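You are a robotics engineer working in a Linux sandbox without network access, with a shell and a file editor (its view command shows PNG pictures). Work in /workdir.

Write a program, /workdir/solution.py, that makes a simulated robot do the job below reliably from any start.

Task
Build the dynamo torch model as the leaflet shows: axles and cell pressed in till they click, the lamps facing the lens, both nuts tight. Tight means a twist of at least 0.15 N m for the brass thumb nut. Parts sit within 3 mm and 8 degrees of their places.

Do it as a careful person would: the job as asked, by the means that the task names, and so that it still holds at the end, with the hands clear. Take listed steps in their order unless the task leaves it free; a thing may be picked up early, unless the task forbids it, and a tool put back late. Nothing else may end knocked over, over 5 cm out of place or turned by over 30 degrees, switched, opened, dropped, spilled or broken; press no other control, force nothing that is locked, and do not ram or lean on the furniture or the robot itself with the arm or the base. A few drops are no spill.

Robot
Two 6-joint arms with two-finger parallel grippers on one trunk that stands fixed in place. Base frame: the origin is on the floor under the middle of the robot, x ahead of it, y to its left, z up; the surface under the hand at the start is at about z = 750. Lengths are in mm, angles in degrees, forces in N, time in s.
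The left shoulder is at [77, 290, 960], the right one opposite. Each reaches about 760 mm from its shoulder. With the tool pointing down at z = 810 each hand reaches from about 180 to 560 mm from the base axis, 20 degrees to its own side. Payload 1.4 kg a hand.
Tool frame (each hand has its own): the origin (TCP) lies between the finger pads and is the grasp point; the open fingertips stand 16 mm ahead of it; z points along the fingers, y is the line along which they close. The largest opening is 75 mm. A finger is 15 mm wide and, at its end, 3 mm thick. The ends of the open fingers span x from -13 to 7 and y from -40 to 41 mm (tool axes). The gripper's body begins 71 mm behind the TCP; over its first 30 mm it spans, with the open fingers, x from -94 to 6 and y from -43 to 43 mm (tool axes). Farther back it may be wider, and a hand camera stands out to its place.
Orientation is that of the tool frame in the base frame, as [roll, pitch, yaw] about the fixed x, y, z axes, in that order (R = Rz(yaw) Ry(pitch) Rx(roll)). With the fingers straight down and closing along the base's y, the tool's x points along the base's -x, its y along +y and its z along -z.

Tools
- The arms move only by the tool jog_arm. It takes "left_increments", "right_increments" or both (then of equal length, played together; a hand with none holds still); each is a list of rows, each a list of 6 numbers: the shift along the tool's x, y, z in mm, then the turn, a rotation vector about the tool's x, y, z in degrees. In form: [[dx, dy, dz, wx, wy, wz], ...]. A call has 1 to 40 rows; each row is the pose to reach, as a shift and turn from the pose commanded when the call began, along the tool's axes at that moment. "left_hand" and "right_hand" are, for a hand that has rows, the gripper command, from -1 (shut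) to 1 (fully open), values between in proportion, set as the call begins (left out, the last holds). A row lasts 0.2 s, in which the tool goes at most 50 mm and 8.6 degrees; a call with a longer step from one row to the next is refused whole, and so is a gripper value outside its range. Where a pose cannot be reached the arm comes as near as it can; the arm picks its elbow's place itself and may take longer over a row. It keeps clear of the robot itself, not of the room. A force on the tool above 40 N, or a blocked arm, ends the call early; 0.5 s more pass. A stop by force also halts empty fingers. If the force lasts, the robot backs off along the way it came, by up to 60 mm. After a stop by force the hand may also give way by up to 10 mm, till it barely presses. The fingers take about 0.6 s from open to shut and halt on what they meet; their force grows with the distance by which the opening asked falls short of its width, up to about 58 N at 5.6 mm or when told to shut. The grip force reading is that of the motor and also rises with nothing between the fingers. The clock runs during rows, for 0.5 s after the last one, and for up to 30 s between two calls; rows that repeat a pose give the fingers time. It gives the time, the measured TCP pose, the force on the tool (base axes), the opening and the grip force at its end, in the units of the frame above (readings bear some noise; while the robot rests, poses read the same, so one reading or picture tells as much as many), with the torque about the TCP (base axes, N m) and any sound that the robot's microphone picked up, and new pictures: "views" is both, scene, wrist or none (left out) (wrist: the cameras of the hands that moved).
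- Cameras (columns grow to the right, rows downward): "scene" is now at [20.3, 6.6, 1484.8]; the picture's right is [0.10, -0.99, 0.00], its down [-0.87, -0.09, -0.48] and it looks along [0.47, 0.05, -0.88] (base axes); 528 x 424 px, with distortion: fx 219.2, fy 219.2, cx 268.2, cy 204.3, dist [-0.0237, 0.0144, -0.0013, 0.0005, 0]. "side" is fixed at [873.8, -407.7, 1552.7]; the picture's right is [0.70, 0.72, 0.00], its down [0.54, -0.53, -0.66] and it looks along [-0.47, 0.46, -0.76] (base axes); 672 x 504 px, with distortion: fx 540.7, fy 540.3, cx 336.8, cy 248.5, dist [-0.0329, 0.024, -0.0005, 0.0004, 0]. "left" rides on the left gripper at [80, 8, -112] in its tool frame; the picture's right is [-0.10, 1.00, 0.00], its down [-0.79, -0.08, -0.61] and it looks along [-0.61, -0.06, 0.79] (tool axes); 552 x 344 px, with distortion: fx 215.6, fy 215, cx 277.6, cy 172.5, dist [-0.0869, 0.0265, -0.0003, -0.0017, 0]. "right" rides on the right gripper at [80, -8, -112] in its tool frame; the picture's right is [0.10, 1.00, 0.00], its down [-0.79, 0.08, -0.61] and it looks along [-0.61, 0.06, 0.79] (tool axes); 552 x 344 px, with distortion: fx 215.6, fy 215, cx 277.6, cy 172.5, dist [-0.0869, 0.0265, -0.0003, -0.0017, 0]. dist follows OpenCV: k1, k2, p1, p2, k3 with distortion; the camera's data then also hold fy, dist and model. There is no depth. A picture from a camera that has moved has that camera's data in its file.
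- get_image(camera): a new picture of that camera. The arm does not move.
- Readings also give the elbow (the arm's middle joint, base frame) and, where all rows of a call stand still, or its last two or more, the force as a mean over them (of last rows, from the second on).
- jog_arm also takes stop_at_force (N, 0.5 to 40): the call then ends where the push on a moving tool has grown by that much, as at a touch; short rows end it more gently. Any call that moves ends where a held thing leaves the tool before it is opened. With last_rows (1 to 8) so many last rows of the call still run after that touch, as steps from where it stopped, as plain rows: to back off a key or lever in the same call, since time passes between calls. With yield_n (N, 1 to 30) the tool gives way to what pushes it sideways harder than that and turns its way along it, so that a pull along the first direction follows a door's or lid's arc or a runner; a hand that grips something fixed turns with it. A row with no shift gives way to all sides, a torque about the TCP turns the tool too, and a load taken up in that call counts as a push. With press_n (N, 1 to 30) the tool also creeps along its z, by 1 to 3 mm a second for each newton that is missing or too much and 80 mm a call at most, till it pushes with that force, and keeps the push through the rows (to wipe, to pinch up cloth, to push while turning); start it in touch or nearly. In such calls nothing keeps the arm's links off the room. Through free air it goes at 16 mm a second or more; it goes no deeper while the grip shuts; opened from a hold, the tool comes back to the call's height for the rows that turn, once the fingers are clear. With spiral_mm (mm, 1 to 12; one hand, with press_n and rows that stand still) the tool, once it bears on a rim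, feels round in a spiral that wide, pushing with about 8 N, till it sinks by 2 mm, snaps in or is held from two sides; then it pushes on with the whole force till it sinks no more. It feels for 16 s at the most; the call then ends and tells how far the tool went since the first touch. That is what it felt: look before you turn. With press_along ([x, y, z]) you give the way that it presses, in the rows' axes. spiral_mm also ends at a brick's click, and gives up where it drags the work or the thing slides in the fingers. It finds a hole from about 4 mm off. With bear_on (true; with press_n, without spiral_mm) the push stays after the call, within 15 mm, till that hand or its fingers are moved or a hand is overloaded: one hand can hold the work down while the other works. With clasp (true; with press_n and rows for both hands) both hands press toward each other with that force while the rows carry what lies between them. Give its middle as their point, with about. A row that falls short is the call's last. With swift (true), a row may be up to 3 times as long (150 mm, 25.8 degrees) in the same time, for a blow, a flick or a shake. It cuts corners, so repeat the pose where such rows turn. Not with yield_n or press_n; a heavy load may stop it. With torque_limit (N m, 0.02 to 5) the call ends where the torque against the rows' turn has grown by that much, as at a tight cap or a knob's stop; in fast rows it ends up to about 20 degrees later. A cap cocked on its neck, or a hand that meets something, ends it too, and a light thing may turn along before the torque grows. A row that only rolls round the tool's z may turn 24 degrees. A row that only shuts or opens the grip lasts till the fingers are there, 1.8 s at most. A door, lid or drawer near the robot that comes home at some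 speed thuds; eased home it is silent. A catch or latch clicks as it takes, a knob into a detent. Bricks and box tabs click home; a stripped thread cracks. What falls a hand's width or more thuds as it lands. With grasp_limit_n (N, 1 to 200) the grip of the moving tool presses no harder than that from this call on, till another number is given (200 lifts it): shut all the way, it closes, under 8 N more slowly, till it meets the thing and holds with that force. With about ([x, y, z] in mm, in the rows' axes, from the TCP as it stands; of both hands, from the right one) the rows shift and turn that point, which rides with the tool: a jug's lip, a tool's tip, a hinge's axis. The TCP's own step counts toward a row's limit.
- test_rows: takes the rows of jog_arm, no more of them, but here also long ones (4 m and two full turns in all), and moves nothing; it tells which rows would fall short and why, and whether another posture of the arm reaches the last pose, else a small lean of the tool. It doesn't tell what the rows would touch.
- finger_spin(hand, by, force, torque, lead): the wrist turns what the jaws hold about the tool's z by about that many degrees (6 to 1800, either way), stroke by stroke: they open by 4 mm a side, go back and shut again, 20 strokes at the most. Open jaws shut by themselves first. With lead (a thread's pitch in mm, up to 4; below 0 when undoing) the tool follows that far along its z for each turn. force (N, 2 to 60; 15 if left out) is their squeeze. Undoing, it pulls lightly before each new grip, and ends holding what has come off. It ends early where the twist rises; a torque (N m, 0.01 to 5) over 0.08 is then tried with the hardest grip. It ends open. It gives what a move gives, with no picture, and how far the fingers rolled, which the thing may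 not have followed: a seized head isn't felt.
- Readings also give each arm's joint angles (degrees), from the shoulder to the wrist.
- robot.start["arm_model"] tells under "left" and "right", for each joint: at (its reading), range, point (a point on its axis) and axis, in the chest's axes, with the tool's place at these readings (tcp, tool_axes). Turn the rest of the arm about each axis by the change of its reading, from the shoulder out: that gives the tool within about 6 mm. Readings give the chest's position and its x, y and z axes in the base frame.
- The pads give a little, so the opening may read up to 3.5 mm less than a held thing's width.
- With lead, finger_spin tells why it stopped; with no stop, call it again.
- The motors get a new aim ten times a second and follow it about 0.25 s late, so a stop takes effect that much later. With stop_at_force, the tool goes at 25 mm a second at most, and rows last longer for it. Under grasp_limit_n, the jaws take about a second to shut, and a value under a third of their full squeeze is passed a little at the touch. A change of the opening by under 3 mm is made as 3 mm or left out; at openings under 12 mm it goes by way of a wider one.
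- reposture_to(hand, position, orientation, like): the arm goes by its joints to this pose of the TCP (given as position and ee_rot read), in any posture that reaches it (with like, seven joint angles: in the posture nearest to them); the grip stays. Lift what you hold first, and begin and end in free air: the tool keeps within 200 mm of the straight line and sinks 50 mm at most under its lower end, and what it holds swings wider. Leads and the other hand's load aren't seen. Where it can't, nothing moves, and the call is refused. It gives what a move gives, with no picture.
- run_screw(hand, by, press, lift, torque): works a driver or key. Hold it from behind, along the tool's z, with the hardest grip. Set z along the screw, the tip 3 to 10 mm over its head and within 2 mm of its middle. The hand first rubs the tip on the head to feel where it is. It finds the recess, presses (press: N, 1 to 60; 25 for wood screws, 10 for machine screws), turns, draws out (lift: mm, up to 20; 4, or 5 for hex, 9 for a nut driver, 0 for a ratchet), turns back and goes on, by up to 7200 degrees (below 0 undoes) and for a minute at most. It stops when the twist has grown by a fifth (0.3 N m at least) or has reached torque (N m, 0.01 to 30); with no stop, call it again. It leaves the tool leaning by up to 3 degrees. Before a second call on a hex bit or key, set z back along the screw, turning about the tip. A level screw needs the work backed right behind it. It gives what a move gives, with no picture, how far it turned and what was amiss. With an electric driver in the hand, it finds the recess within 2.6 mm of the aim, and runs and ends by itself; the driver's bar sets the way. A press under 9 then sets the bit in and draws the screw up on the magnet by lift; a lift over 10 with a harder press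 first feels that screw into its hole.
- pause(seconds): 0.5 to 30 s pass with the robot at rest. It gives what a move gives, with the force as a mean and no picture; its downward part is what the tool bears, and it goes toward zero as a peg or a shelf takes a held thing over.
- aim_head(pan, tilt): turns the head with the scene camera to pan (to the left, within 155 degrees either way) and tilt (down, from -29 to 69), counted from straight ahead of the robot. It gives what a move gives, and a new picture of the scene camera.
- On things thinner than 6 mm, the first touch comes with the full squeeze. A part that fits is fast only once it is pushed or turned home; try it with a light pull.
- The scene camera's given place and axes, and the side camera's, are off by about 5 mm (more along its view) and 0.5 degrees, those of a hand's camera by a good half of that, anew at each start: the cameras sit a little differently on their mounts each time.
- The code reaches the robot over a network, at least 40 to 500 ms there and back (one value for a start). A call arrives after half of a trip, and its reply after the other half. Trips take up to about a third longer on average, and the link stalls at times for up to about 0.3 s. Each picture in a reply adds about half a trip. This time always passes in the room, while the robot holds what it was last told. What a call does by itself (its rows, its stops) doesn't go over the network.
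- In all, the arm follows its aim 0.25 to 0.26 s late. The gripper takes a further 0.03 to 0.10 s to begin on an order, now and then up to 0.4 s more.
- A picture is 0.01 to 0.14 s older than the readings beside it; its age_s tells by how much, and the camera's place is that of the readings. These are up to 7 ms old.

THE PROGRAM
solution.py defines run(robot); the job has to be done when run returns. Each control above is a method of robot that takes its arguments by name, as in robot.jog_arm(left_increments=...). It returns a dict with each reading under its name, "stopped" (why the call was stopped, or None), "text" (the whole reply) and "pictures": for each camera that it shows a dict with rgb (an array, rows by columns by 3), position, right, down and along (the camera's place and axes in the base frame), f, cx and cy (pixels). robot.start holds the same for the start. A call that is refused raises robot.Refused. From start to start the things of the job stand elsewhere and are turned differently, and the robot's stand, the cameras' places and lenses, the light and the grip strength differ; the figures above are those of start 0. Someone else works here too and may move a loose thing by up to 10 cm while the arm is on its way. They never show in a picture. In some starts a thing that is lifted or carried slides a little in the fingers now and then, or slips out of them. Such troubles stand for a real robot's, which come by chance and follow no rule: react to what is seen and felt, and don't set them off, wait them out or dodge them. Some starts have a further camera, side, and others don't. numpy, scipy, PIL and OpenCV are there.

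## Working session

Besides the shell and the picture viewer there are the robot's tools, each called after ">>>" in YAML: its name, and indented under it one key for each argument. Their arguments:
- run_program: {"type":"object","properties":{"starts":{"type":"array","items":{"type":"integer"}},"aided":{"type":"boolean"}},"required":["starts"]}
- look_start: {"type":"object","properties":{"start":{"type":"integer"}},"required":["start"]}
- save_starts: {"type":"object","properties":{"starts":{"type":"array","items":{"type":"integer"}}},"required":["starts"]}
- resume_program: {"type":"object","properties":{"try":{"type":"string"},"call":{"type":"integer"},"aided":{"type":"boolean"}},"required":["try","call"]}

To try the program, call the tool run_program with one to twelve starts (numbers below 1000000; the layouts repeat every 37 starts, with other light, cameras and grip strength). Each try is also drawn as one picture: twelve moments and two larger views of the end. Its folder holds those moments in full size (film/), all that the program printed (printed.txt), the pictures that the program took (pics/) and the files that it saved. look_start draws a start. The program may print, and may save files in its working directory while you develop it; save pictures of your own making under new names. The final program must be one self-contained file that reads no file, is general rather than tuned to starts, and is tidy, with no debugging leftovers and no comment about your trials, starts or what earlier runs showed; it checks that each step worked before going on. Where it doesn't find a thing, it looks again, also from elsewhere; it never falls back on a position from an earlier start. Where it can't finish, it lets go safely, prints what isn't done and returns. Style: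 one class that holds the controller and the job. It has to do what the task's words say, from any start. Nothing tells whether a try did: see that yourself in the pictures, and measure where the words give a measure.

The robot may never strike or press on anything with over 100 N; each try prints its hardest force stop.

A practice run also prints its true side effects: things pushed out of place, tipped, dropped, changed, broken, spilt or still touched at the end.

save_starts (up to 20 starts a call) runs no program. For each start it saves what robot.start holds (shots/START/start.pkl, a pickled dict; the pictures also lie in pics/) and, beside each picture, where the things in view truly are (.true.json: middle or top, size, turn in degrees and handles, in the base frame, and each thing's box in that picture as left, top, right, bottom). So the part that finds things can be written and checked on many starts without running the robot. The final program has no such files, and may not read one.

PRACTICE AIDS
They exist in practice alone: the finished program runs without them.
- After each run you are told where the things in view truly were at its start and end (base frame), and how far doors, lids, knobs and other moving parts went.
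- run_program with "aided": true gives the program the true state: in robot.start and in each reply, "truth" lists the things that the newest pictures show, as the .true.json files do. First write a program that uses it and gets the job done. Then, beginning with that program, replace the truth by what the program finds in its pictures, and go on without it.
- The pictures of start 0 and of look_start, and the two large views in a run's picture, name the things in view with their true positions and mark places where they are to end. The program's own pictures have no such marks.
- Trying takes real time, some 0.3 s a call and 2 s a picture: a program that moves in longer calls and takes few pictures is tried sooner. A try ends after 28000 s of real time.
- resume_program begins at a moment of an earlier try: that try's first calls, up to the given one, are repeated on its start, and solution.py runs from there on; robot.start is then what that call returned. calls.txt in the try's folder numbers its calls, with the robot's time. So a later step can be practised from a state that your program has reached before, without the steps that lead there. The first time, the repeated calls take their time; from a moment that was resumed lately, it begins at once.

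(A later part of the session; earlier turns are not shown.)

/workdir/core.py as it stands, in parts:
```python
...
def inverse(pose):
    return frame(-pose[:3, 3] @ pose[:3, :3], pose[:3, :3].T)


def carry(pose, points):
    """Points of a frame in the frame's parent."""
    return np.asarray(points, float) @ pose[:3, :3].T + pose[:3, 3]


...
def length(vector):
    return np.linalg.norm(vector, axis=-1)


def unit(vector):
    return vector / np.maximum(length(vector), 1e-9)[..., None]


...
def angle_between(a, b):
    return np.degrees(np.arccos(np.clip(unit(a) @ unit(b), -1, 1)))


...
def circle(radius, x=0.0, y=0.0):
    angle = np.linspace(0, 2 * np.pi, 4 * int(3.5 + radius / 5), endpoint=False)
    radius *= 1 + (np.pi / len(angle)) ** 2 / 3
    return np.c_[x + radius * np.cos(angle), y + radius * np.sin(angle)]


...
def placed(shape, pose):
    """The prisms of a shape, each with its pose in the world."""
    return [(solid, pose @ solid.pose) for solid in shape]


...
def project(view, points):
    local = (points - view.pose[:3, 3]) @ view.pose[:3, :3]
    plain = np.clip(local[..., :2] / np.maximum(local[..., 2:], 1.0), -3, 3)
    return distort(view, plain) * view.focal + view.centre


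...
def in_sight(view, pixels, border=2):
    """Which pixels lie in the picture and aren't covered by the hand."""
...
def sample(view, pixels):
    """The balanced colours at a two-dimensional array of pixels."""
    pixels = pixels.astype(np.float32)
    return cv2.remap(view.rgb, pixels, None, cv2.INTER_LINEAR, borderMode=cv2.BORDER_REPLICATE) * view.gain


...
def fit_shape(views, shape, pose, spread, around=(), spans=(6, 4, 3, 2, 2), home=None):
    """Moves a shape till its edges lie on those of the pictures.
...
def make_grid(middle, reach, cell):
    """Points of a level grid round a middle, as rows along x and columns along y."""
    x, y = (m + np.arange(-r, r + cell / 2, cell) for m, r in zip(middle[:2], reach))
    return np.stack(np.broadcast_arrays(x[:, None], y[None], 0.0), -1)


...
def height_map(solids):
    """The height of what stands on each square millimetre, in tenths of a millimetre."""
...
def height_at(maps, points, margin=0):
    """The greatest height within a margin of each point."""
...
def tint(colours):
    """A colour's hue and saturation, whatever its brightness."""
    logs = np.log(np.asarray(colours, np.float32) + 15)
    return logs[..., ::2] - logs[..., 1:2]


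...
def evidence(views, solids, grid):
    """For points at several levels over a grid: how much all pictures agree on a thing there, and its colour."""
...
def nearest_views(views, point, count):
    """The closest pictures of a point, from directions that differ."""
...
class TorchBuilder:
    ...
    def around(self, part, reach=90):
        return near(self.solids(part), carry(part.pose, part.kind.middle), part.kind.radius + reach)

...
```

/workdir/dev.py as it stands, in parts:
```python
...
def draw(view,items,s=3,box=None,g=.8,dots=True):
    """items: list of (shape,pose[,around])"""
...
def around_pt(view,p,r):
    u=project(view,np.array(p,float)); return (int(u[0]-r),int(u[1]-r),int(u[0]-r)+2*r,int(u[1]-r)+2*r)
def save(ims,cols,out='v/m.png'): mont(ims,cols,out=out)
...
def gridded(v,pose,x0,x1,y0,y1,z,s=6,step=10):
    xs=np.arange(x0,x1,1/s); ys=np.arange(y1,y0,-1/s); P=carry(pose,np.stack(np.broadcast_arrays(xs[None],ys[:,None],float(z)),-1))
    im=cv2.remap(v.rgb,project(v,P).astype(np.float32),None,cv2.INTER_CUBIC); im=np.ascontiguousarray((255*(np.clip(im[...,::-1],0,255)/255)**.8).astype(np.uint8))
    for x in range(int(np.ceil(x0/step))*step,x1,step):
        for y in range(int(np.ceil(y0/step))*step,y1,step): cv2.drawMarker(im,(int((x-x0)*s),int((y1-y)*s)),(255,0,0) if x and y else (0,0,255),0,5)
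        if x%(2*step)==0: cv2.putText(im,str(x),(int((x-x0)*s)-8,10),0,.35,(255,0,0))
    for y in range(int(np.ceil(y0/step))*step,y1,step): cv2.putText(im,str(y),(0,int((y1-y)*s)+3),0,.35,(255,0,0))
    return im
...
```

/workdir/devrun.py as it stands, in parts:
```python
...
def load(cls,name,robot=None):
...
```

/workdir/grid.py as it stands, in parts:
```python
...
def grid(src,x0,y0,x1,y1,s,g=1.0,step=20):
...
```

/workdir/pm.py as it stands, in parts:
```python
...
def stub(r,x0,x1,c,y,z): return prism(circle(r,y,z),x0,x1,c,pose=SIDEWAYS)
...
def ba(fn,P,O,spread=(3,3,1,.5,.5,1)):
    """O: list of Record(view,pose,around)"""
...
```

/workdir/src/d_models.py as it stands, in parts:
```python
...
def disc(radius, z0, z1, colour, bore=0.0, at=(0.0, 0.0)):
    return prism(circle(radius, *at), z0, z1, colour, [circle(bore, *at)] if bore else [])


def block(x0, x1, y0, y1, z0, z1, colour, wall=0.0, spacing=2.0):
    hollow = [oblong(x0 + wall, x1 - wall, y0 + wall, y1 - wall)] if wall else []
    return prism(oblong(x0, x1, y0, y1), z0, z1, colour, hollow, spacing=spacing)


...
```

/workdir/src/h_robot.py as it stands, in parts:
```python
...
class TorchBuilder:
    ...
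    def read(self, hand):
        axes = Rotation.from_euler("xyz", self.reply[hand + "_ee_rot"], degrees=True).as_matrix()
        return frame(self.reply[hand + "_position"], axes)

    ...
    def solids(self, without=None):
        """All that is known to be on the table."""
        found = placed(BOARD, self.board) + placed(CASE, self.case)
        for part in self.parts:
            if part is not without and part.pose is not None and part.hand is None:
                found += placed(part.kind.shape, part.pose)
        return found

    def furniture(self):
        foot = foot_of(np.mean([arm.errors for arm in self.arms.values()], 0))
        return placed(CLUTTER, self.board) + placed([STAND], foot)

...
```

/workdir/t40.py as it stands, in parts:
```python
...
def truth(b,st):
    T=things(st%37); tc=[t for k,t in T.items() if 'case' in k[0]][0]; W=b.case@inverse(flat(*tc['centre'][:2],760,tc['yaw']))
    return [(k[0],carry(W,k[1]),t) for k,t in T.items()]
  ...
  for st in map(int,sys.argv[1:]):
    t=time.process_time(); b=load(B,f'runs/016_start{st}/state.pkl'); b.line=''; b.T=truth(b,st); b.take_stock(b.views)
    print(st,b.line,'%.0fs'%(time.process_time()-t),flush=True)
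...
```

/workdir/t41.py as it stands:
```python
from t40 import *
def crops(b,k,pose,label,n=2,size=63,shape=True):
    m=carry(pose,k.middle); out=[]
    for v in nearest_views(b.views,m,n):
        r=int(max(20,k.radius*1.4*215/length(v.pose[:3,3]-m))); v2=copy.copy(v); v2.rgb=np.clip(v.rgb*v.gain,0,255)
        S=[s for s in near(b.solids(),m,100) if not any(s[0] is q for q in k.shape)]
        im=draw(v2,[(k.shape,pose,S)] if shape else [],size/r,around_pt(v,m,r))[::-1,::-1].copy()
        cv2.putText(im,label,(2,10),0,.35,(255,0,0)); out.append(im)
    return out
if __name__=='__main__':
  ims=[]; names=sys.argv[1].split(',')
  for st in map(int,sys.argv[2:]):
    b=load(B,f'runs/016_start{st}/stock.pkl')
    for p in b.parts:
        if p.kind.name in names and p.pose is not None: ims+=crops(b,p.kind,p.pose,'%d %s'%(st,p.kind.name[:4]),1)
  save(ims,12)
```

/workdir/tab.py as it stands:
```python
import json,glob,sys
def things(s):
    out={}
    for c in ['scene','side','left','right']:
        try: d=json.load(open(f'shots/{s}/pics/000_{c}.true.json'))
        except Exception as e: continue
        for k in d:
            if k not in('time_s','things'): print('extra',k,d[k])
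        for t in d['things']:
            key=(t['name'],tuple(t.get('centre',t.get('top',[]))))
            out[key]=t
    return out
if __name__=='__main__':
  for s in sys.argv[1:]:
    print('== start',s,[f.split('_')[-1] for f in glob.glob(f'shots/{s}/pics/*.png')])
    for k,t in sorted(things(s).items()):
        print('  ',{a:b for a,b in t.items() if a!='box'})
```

View /workdir/v/m.png

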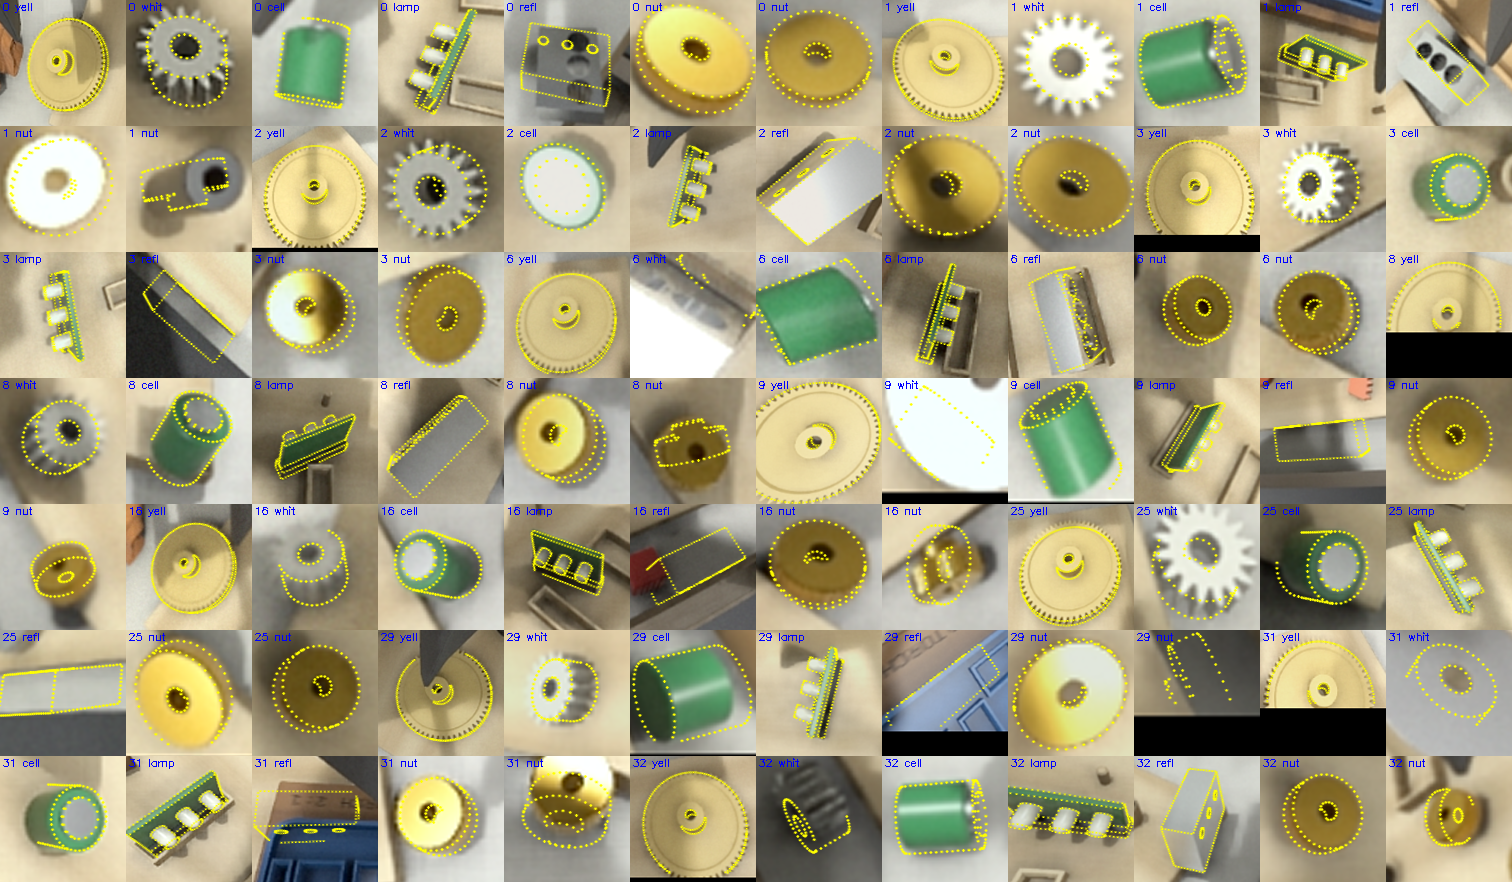

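```bash
cd /workdir && cat > t42.py <<'EOF'
from t40 import *
ims=[]
for st in map(int,sys.argv[1:]):
    b=load(B,f'runs/016_start{st}/state.pkl'); T=truth(b,st)
    ground=b.ground(); grid=carry(b.board,make_grid((0,15),(234,444),3)); grid[...,2]=height_at(ground,grid); F=b.furniture()
    s,c=evidence(b.views,b.solids()+F+placed([TABLE],b.board),grid); s*=height_at(height_map(F),grid)<=750
    k=s.argmax(0); I,J=np.indices(k.shape); im=c[k,I,J]*s.max(0)[...,None]**2+np.array([0,0,90])*(1-s.max(0)[...,None]**2)
    im=cv2.resize(np.clip(im,0,255).astype(np.uint8)[::-1,::-1,::-1].copy(),None,fx=2.5,fy=2.5)
    for n,p,_ in T:
        if 'refl' in n or 'white' in n or 'fly' in n:
            q=carry(inverse(b.board),p); cv2.circle(im,(int((459-q[1])/3*2.5),int((234-q[0])/3*2.5)),30,(0,255,0),1)
    cv2.putText(im,str(st),(2,12),0,.5,(255,255,255)); ims.append(im)
save(ims,2)
EOF
python t42.py 1 3 9 25 29 31
```

```text
(no output)
```

View /workdir/v/m.png

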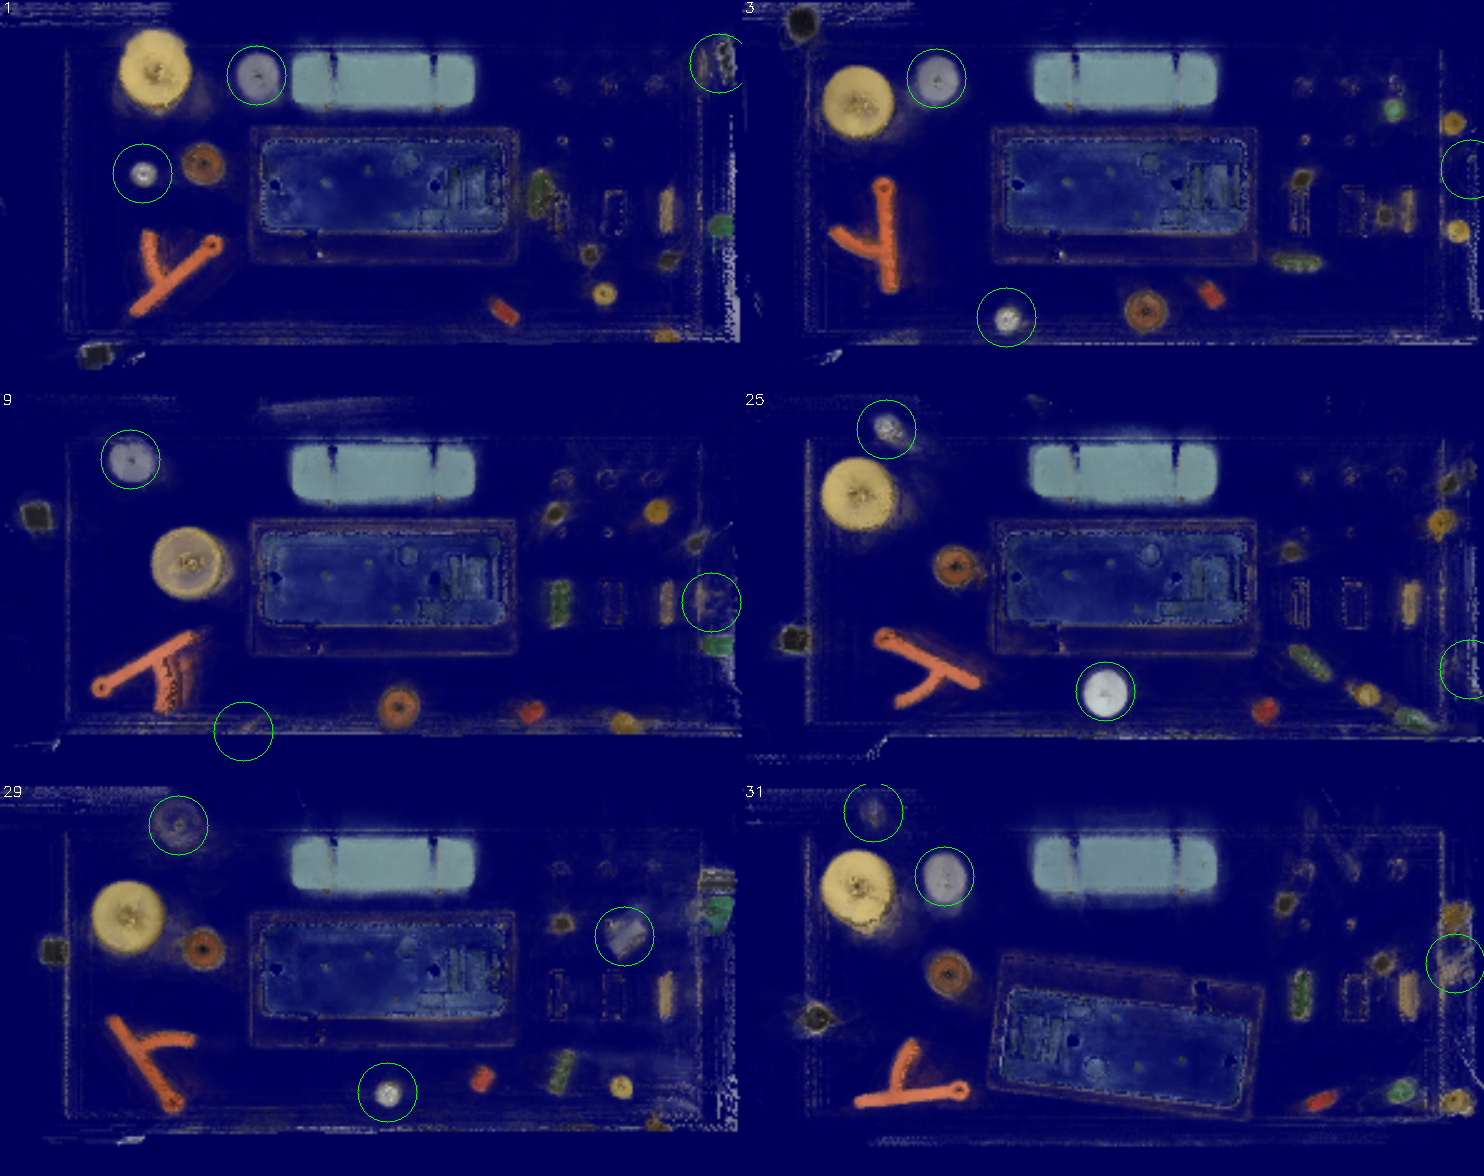

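```bash
cd /workdir && cat > t43.py <<'EOF'
from t40 import *
ims=[]
for st,name in((3,'refl'),(25,'refl'),(9,'white'),(9,'lever'),(9,'switch'),(1,(-170,-335)),(29,(-180,-325))):
    b=load(B,f'runs/016_start{st}/state.pkl'); T=truth(b,st)
    m=[p for n,p,_ in T if name in n][0] if type(name)==str else carry(b.board,(*name,0))
    V=nearest_views(b.views,m,4); print(st,name,len(V),carry(inverse(b.board),m),[round(length(v.pose[:3,3]-m)) for v in V])
    for v in (V+V*3)[:4]:
        r=int(70*215/length(v.pose[:3,3]-m)); v2=copy.copy(v); v2.rgb=np.clip(v.rgb*v.gain,0,255)
        im=draw(v2,[(BOARD,b.board),(CLUTTER,b.board),([STAND],b.furniture()[-1][1])],95/r,around_pt(v,m,r))[::-1,::-1].copy(); ims.append(im)
save(ims,8)
EOF
python t43.py
```

```text
3 refl 4 [  30.51 -415.38   -0.18] [233, 253, 255, 248]
25 refl 4 [ -99.55 -413.93    0.09] [248, 284, 493, 525]
9 white 0 [-173.9   166.37    2.05] []
9 lever 4 [-108.88  285.36    5.1 ] [217, 288, 351, 336]
9 switch 1 [-148.98 -177.63    9.93] [334]
1 (-170, -335) 1 [-170. -335.    0.] [237]
29 (-180, -325) 0 [-180. -325.    0.] []
```

View /workdir/v/m.png

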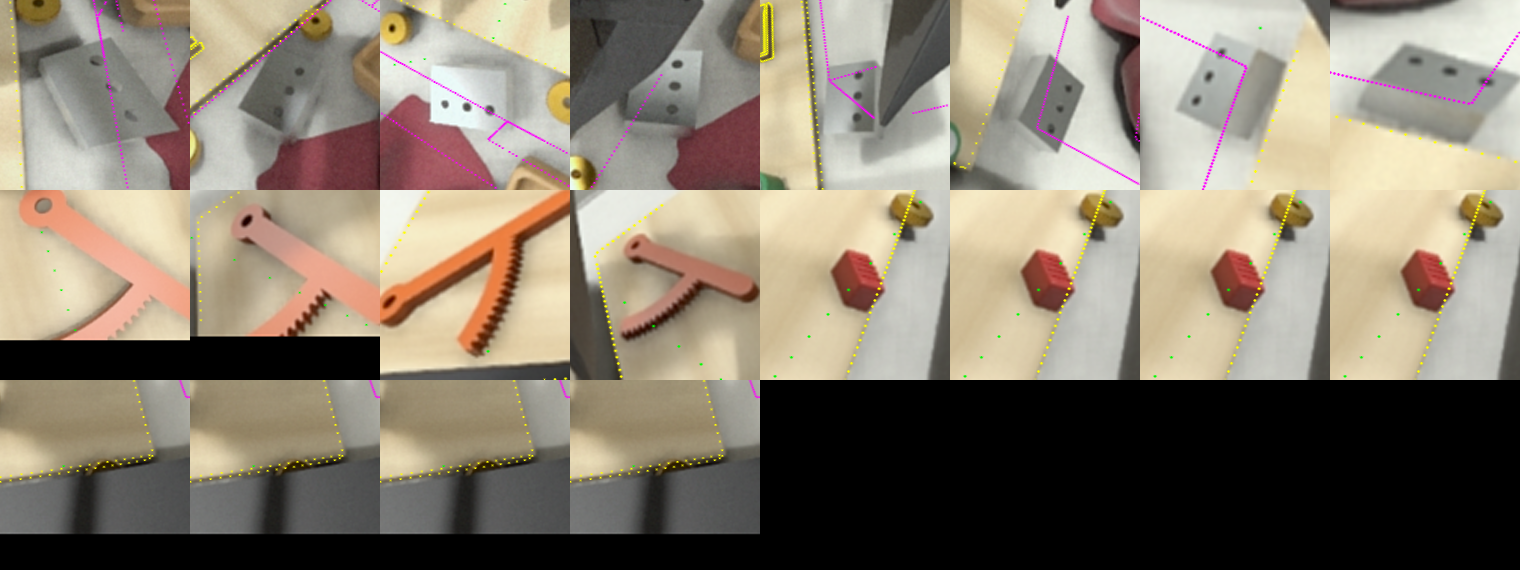

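```bash
cd /workdir && cat > t44.py <<'EOF'
from t40 import *
ims=[]
for st in (3,25,8):
    b=load(B,f'runs/016_start{st}/state.pkl')
    for m in ((-20,-470,0),(150,-470,0)):
      V=nearest_views(b.views,carry(b.board,m),1)
      for v in V[:1]:
        print(st,carry(inverse(b.board),v.pose[:3,3])); ims.append(gridded(v,b.board,-220,280,-620,-360,-10,1.5,20))
save(ims,2)
EOF
python t44.py
```

```text
3 [ -68.82 -461.44  222.8 ]
3 [ -23.79 -514.06  225.94]
25 [-103.9  -456.1   221.56]
25 [  76.23 -485.61  210.95]
8 [-114.44 -501.96  216.15]
8 [  92.46 -512.72  201.2 ]
```

View /workdir/v/m.png

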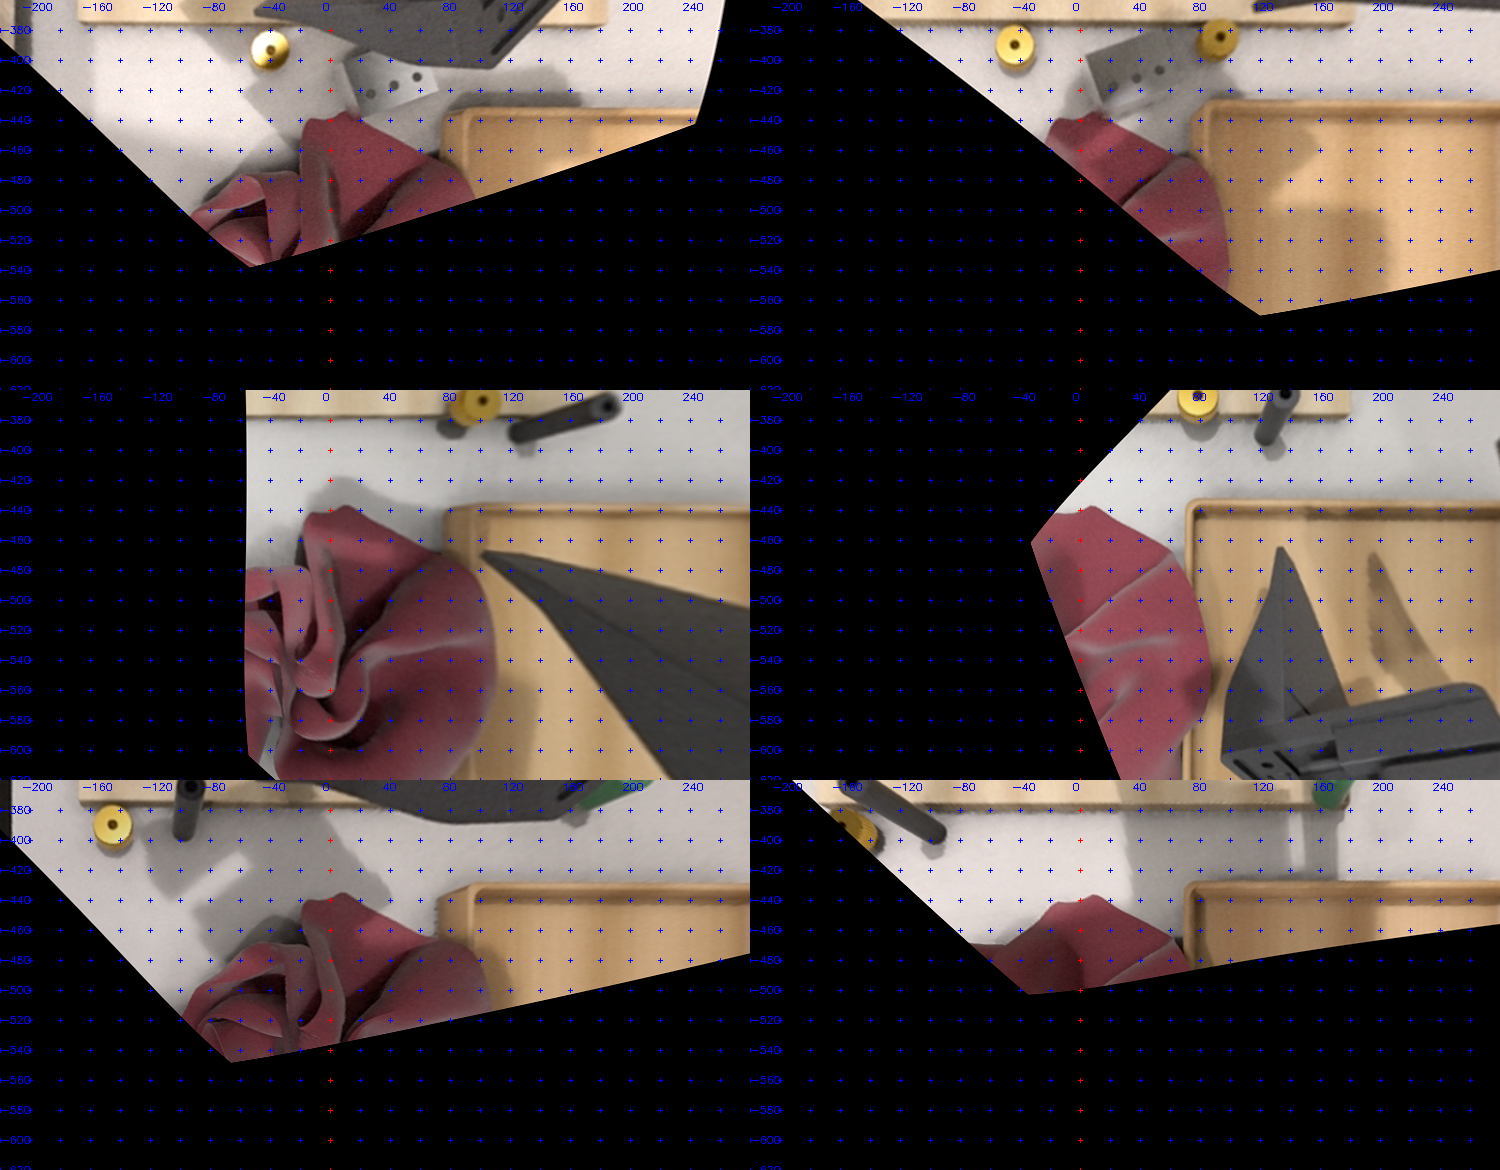

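```bash
cd /workdir && cat pm.py
```

```text
from dev import *
from tab import things
SIDEWAYS=frame(axes=np.array([Y,Z,X]).T)  # prism z along part x, prism x along part y
def stub(r,x0,x1,c,y,z): return prism(circle(r,y,z),x0,x1,c,pose=SIDEWAYS)
def arc(r,a0,a1,n): a=np.radians(np.linspace(a0,a1,n)); return r*np.c_[np.cos(a),np.sin(a)]
def lever(g):
    o=np.vstack([arc(g.rb,np.degrees(np.arcsin(g.w/g.rb)),360-np.degrees(np.arcsin(g.w/g.rb)),16),arc(g.ri,-np.degrees(np.arcsin(g.w/g.ri)),-g.a,9),arc(g.ro,-g.a,-np.degrees(np.arcsin(g.w/g.ro)),9),arc(g.w,-90,90,7)+(g.l,0)])
    return [prism(o,0,10,'orange',[circle(g.rh)],pose=flat(0,0,0,200))]
M={
'toothed lever':(lever,dict(rb=11.5,w=7,ri=69.5,ro=82.5,a=53.5,l=118,rh=4.4),(53,0)),
'copper coil':(lambda g:[disc(g.r,0,g.f,'grey'),disc(g.rc,g.f,11-g.f,'copper'),disc(g.r,11-g.f,11,'grey'),disc(g.r1,11,11.05,'copper',g.r2),disc(g.rh,11,11.1,'hole')],dict(r=22,f=1.6,rc=20,r1=18.5,r2=8.5,rh=4.3),(0,0)),
'black pinion':(lambda g:[disc(g.r,0,24,'black'),disc(g.rh,24,24.1,'hole')],dict(r=10.8,rh=4.3),(0,0)),
'short white pinion':(lambda g:[disc(g.r,0,14,'white',g.rh)],dict(r=10.8,rh=4.3),(0,0)),
'model flywheel':(lambda g:[disc(g.r,0,12,'steel'),disc(g.rh,12,12.1,'steel')],dict(r=27,rh=4.3),(0,0)),
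'yellow gear':(lambda g:[disc(g.r,0,g.h,'yellow'),disc(g.hub,g.h,19,'yellow',g.rh)],dict(r=39.5,h=8,hub=10,rh=4.3),(0,0)),
'spacer sleeve':(lambda g:[disc(g.r,0,48,'black'),disc(g.rh,48,48.1,'hole')],dict(r=8,rh=3.4),(0,0)),
'red switch block':(lambda g:[block(-g.a,g.a,-g.b,g.b,0,g.h,'red')],dict(a=12,b=7,h=20),(0,0)),
'lamp board':(lambda g:[block(-g.f,g.f,-25,25,0,g.fh,'black'),block(g.p0,g.p1,-g.pw,g.pw,g.fh,40,'green')]+[stub(g.lr,g.p1,g.lx,'white',y,g.lz) for y in(-g.ly,0,g.ly)],dict(f=5,fh=11,p0=-1.5,p1=1.5,pw=25,lr=4,lx=11.5,lz=25,ly=15),(-3.5,0)),
'model reflector':(lambda g:[block(-10,10,-25,25,0,36,'steel')]+[s for y in(-g.ly,0,g.ly) for s in(stub(g.R,10,10.1,'steel',y,g.lz),stub(g.r,-10.1,-10,'steel',y,g.lz))],dict(ly=15,lz=25,R=7,r=3),(0,0)),
'model lens':(lambda g:[block(-g.t,g.t,-g.w,g.w,0,g.h,'amber')],dict(t=2.5,w=25,h=40),(0,0)),
'clear cover':(lambda g:[prism(oblong(-g.l,g.l,-g.w,g.w,g.c),0,5,'glass',[circle(g.rh,x,0) for x in(-g.hx,g.hx)])],dict(l=110,w=27,c=12,rh=3.6,hx=95.5),(0,0)),
'steel axle':(lambda g:[disc(g.r,0,g.h,'steel'),disc(g.ro,0,g.ch,'board',g.ri)],dict(r=4,h=54,ro=7.5,ri=4.8,ch=16),(0,0)),
}
COLOURS['hole']=(15,15,15)
def anchor(shape,pts):
    out=np.zeros((len(pts),4)); best=np.full(len(pts),1e9)
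    for k,s in enumerate(shape):
        q=carry(inverse(s.pose),pts); d=q[:,None,:2]-s.start; sh=np.clip((d*s.side).sum(2)/(s.side**2).sum(1),0,1); e=length(d-sh[...,None]*s.side); j=e.argmin(1); n=np.arange(len(pts))
        zf=(q[:,2]-s.low[2])/(s.high[2]-s.low[2]); e=e[n,j]+np.abs(zf-np.clip(zf,0,1))*(s.high[2]-s.low[2])
        m=e<best; best[m]=e[m]; out[m]=np.c_[np.full(len(pts),k),j,sh[n,j],zf][m]
    return out
def points(shape,A):
    out=np.zeros((len(A),3))
    for k,s in enumerate(shape):
        m=A[:,0]==k; j=np.minimum(A[m,1].astype(int),len(s.start)-1); out[m]=carry(s.pose,np.c_[s.start[j]+s.side[j]*A[m,2:3],s.low[2]+A[m,3]*(s.high[2]-s.low[2])])
    return out
def ba(fn,P,O,spread=(3,3,1,.5,.5,1)):
    """O: list of Record(view,pose,around)"""
    K=list(P); mk=lambda P:fn(Record(**P))
    for o in O: o.home=o.pose
    pr=np.diag(np.array(spread,float)**-2)
    for span in (4,3,3,2,2,2):
        sh=mk(P); pert=[mk({**P,k:P[k]+.01}) for k in K]; H=np.eye(len(K))*3; b=np.zeros(len(K)); keep=[]
        for o in O:
            v=o.view; e=find_edges(v,sh,o.pose,o.around,most=3000); pts,ac,con=measure_edges(e,o.pose,span); miss,cl=edge_offsets(con,span)
            A=anchor(sh,e.points); Jp=pixel_jacobian(v,pts,ac,o.pose[:3,3]); p0=points(sh,A)
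            Jk=np.stack([np.clip((((points(s,A)-p0)/.01)@o.pose[:3,:3].T*Jp[:,:3]).sum(1),-3,3) for s in pert],1)
            w=e.weight*cl/(1+(miss/(span/2.5))**2)**2; o.share=(e.weight*cl*np.exp(-(miss/1.2)**2)).sum()/e.weight.sum()
            Hpp=(Jp.T*w)@Jp+pr; Hpk=(Jp.T*w)@Jk; bp=Jp.T@(w*miss)+pr@gap(o.home,o.pose); Hi=np.linalg.inv(Hpp)
            H+=(Jk.T*w)@Jk-Hpk.T@Hi@Hpk; b+=Jk.T@(w*miss)-Hpk.T@Hi@bp; keep.append((Hi,bp,Hpk))
        d=np.linalg.solve(H,b)
        for o,(Hi,bp,Hpk) in zip(O,keep): o.pose=nudge(o.pose,Hi@(bp-Hpk@d))
        for k,x in zip(K,d): P[k]+=x
    return P
if __name__=='__main__':
    D=[]
    for run in('012_start0','012_start6','012_start9','012_start32'):
        d=survey(run); T=things(int(run[9:])); tc=[t for k,t in T.items() if 'case' in k[0]][0]; D.append((d,T,d.case@inverse(flat(*tc['centre'][:2],760,tc['yaw']))))
    ims=[]
    for name,(fn,P,off) in M.items():
        O=[]
        for d,T,W in D:
            for k,t in T.items():
                if k[0]==name and t['tilt']==0:
                    p=W@flat(*k[1][:2],t['foot_top_z'][0],t['yaw'])@frame((*off,0)); ar=placed(BOARD[:1]+(BOARD[6:] if 'lens' in name or 'cover' in name else []),d.board)+placed(CASE,d.case)
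                    for v in best_views(d.views,W[:3]@[*k[1],1],5):
                        sh=fn(Record(**P)); G=make_grid((0,0),(6,6),1.5).reshape(-1,3); q=frame(G[scan([v],sh,p,G,ar).argmax()])@p
                        f=fit_shape([v],sh,q,(3,3,.5,.3,.3,1),ar,(3,2,2))
                        if f.share>.35 and f.count>15: O.append(Record(view=v,pose=f.pose,around=ar))
        if not O: print(name,'none'); continue
        ba(fn,P,O); print(name,len(O),'%.2f'%np.mean([o.share for o in O]),{k:round(float(x),1) for k,x in P.items()})
        O.sort(key=lambda o:length(o.view.pose[:3,3]-o.pose[:3,3]))
        r={'toothed lever':80,'clear cover':100,'yellow gear':48}.get(name,32)
        for o in O[:2]: ims.append(draw(o.view,[(fn(Record(**P)),o.pose,o.around)],112/r,around_pt(o.view,carry(o.pose,(-off[0],0,12)),r))[::-1,::-1].copy())
    save(ims,7)
```

```bash
cd /workdir && cat > t45.py <<'EOF'
from t41 import *
src=open('pm.py').read(); exec(src[src.index('def anchor'):src.index("if __name__")])
S=[0,1,2,3,6,8,9,16,25,29,31,32]
Bs=[load(B,f'runs/016_start{st}/stock.pkl') for st in S]
def obs(name,fn,P,test,n=5):
    O=[]
    for b in Bs:
        for p in b.parts:
            if p.kind.name==name and p.pose is not None and test(p.pose):
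                m=carry(p.pose,p.kind.middle); ar=b.around(p); V=nearest_views(b.views,m,n)
                f=fit_shape(V,fn(Record(**P)),p.pose,(3,3,2,3,3,3),ar,(3,2,2))
                if f.share<.35: continue
                for v in V:
                    if length(v.pose[:3,3]-m)<300: O.append(Record(view=v,pose=f.pose,around=ar))
    return O
def go(name,fn,P,test,r=22):
    O=obs(name,fn,P,test); ba(fn,P,O,(2,2,2,2,2,2)); print(name,len(O),'%.2f'%np.mean([o.share for o in O]),{k:round(float(x),1) for k,x in P.items()})
    O.sort(key=lambda o:length(o.view.pose[:3,3]-o.pose[:3,3])*(.3+abs(unit(o.view.pose[:3,3]-o.pose[:3,3])@o.pose[:3,2])))
    for o in O[:7]:
        rr=int(r*215/length(o.view.pose[:3,3]-o.pose[:3,3])); ims.append(draw(o.view,[(fn(Record(**P)),o.pose,o.around)],105/rr,around_pt(o.view,carry(o.pose,KINDS[name].middle),rr))[::-1,::-1].copy())
ims=[]
go('cell',lambda g:[disc(g.r,0,g.h,'green'),disc(g.c,g.h,g.h+g.t,'silver')],dict(r=11,h=24,c=7.5,t=1.2),lambda p:True)
go('nut',lambda g:[disc(g.r,g.z,12,'brass',g.b),disc(5.5,0,g.z,'brass')],dict(r=12,z=4,b=3),lambda p:p[2,2]>.97)
go('yellow gear',lambda g:[disc(g.r,0,g.h,'yellow'),disc(g.hub,g.h,19,'yellow',g.rh)],dict(r=41,h=8,hub=11,rh=4.1),lambda p:True,48)
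go('lamp board',lambda g:[block(-g.f,g.f,-25,25,0,g.fh,'black'),block(g.p0,g.p1,-g.pw,g.pw,g.fh,40,'green')]+[stub(g.lr,g.p1,g.lx,'white',y,g.lz) for y in(-g.ly,0,g.ly)],dict(f=5,fh=10,p0=-1.5,p1=1.5,pw=25,lr=4,lx=11.5,lz=25,ly=15),lambda p:True,36)
save(ims,7)
EOF
python t45.py
```

```text
cell 34 0.77 {'r': 10.7, 'h': 23.1, 'c': 7.1, 't': 1.0}
nut 49 0.65 {'r': 12.1, 'z': 2.8, 'b': 3.0}
yellow gear 40 0.53 {'r': 42.5, 'h': 8.5, 'hub': 11.3, 'rh': 4.1}
lamp board 44 0.63 {'f': 4.8, 'fh': 11.7, 'p0': -1.4, 'p1': 1.4, 'pw': 24.8, 'lr': 3.9, 'lx': 10.9, 'lz': 24.6, 'ly': 15.0}
```

View /workdir/v/m.png

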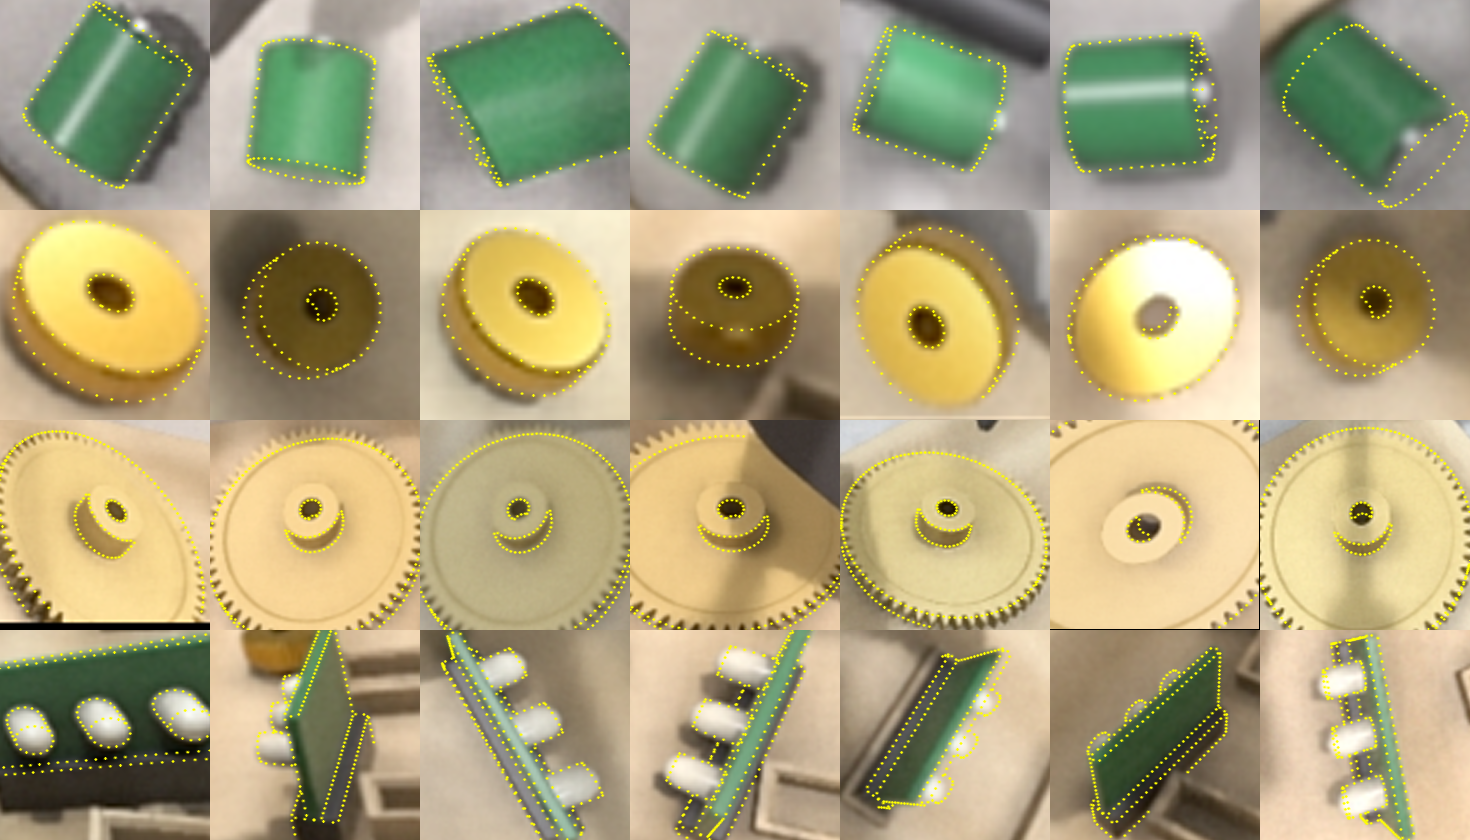

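```bash
cd /workdir && cat > t46.py <<'EOF'
from t41 import *
ims=[]
for st in (0,1,6,8,16):
    b=load(B,f'runs/016_start{st}/stock.pkl'); p=[p for p in b.parts if p.kind is SWITCH][0]; ims+=crops(b,p.kind,p.pose,str(st),2,75,False)
for st in (8,9,16,31,32):
    b=load(B,f'runs/016_start{st}/stock.pkl'); p=[p for p in b.parts if p.kind is NUT][1]; ims+=crops(b,p.kind,p.pose,str(st),4,75,False)
save(ims,10)
EOF
python t46.py
```

```text
(no output)
```

View /workdir/v/m.png

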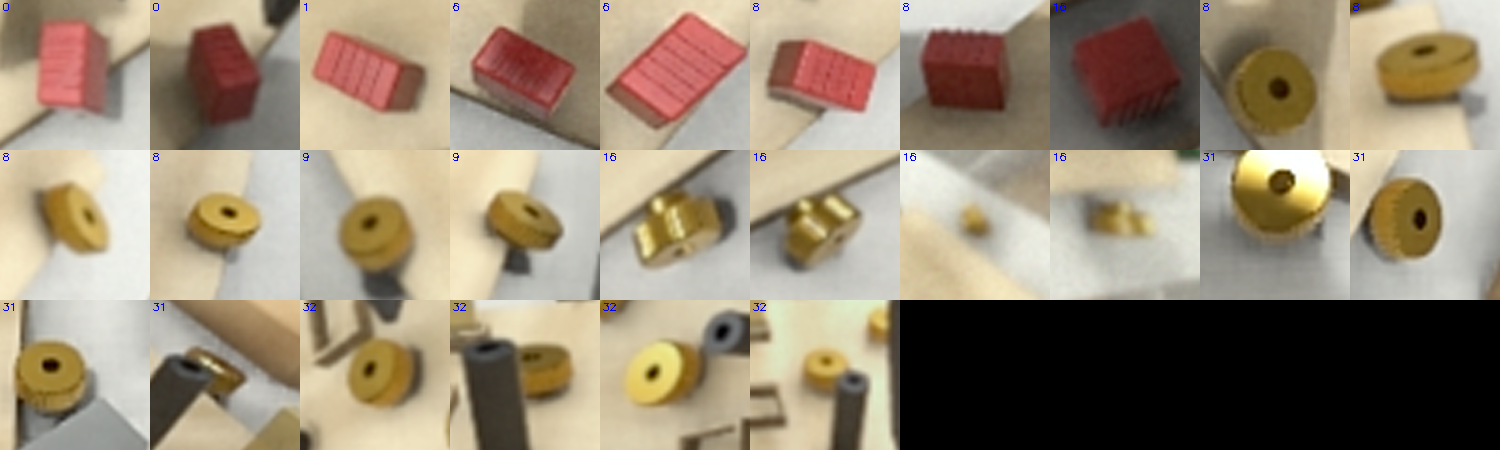

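```bash
cd /workdir && cat > t47.py <<'EOF'
from t41 import *
src=open('pm.py').read(); exec(src[src.index('def anchor'):src.index("if __name__")])
S=[0,1,2,3,6,8,9,16,25,29,31,32]
Bs=[load(B,f'runs/016_start{st}/stock.pkl') for st in S]
sh=[disc(12.1,2.8,12,'brass',3)]
for st,b in zip(S,Bs):
    G=b.ground()
    for p in b.parts:
        if p.kind is NUT and p.pose[2,2]>.97:
            m=carry(p.pose,p.kind.middle); V=[v for v in nearest_views(b.views,m,6) if length(v.pose[:3,3]-m)<330]
            f=fit_shape(V,sh,p.pose,(3,3,6,5,5,3),b.around(p),(3,3,2,2)); top=carry(f.pose,(0,0,12))
            print(st,len(V),'%.2f top %.1f tilt %.0f'%(f.share,top[2]-height_at(G,top),angle_between(f.pose[:3,2],Z)),end=' | ')
print()
ims=[]
for st,b in zip(S,Bs):
    p=[p for p in b.parts if p.kind is SWITCH][0]; pose=p.pose if p.pose[2,2]>-.5 else p.pose@SWITCH.lookalikes[1]
    m=carry(pose,SWITCH.middle)
    if abs(pose[2,2])<.9: continue
    for v in nearest_views(b.views,m,2):
        f=fit_shape([v],[block(-12,12,-7,7,0,20,'red')],pose,(2,2,.5,1,1,2),b.around(p),(2,2))
        xs=np.arange(-10.5,10.51,.25); P=carry(f.pose,np.stack(np.broadcast_arrays(xs[None],np.linspace(-4,4,9)[:,None],20.),-1))
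        c=sample(v,project(v,P))[...,0].mean(0); c=c/c.mean(); c=c-np.polyval(np.polyfit(xs,c,2),xs)
        per=np.arange(2.5,7,.1); A=np.exp(2j*np.pi*xs/per[:,None])@c*2/len(xs); k=np.abs(A).argmax()
        print(st,'d%.0f per %.1f amp %.3f ph %.0f'%(length(v.pose[:3,3]-m),per[k],abs(A[k]),np.degrees(np.angle(A[k]))),end=' | ')
EOF
python t47.py
```

```text
0 4 0.57 top 14.5 tilt 4 | 0 6 0.59 top 14.6 tilt 2 | 1 5 0.44 top 14.4 tilt 3 | 2 3 0.61 top 15.8 tilt 5 | 2 3 0.60 top 13.3 tilt 4 | 3 3 0.52 top 16.8 tilt 4 | 3 5 0.62 top 15.1 tilt 6 | 6 2 0.78 top 13.9 tilt 4 | 6 4 0.47 top 18.1 tilt 5 | 8 2 0.51 top 15.3 tilt 7 | 9 4 0.62 top 14.3 tilt 6 | 16 6 0.53 top 15.5 tilt 7 | 25 5 0.73 top 16.0 tilt 6 | 25 2 0.57 top 15.9 tilt 9 | 29 2 0.57 top 15.2 tilt 8 | 31 2 0.67 top 16.5 tilt 6 | 32 2 0.76 top 15.8 tilt 7 | 
0 d217 per 5.7 amp 0.035 ph 76 | 0 d258 per 5.9 amp 0.044 ph 98 | 1 d227 per 4.4 amp 0.037 ph -53 | 2 d244 per 4.1 amp 0.027 ph -41 | 2 d252 per 5.6 amp 0.030 ph 127 | 3 d216 per 5.3 amp 0.017 ph 167 | 3 d253 per 4.1 amp 0.025 ph -25 | 6 d219 per 4.4 amp 0.028 ph 44 | 6 d263 per 4.3 amp 0.032 ph 67 | 8 d238 per 4.2 amp 0.027 ph -43 | 8 d263 per 4.5 amp 0.015 ph 87 | 9 d323 per 5.6 amp 0.015 ph -123 | 25 d223 per 4.3 amp 0.032 ph -72 | 25 d383 per 6.2 amp 0.015 ph -136 | 29 d233 per 4.2 amp 0.023 ph -47 | 29 d254 per 4.2 amp 0.028 ph -8 | 31 d213 per 4.0 amp 0.015 ph 7 | 31 d259 per 4.0 amp 0.042 ph 15 | 32 d216 per 4.3 amp 0.022 ph -30 | 32 d226 per 4.4 amp 0.030 ph 89 | 
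```

```bash
cd /workdir && cat > t48.py <<'EOF'
from t41 import *
R={}
for st in [0,2,6,9,25,31]:
    b=load(B,f'runs/016_start{st}/stock.pkl')
    for name,pose,pts in(('blue',b.case,make_grid((-100,-10),(14,14),7)+Z*26),('brown',b.case,make_grid((60,-62),(60,6),6)+Z*18),('table',b.board,make_grid((200,0),(8,200),8)-Z*10)):
        for v in b.views:
            u=project(v,carry(pose,pts)); k=in_sight(v,u)
            if k.mean()>.9: R.setdefault(name,[]).append(np.median(sample(v,u)[k],0))
for n,c in R.items(): c=np.array(c); print(n,len(c),np.percentile(c,75,axis=0),np.percentile(tint(c),[5,50,95],axis=0).T.ravel(),tint(COLOURS[n]))
EOF
python t48.py
```

```text
blue 146 [ 81.55 120.22 178.76] [-0.51 -0.41 -0.18  0.23  0.37  0.42] [-0.45  0.42]
brown 129 [139.9  112.15  86.44] [-0.1   0.2   0.25 -0.31 -0.23 -0.1 ] [ 0.28 -0.22]
table 33 [205.65 205.16 193.39] [-0.19 -0.13  0.   -0.06 -0.01  0.02] [0. 0.]
```

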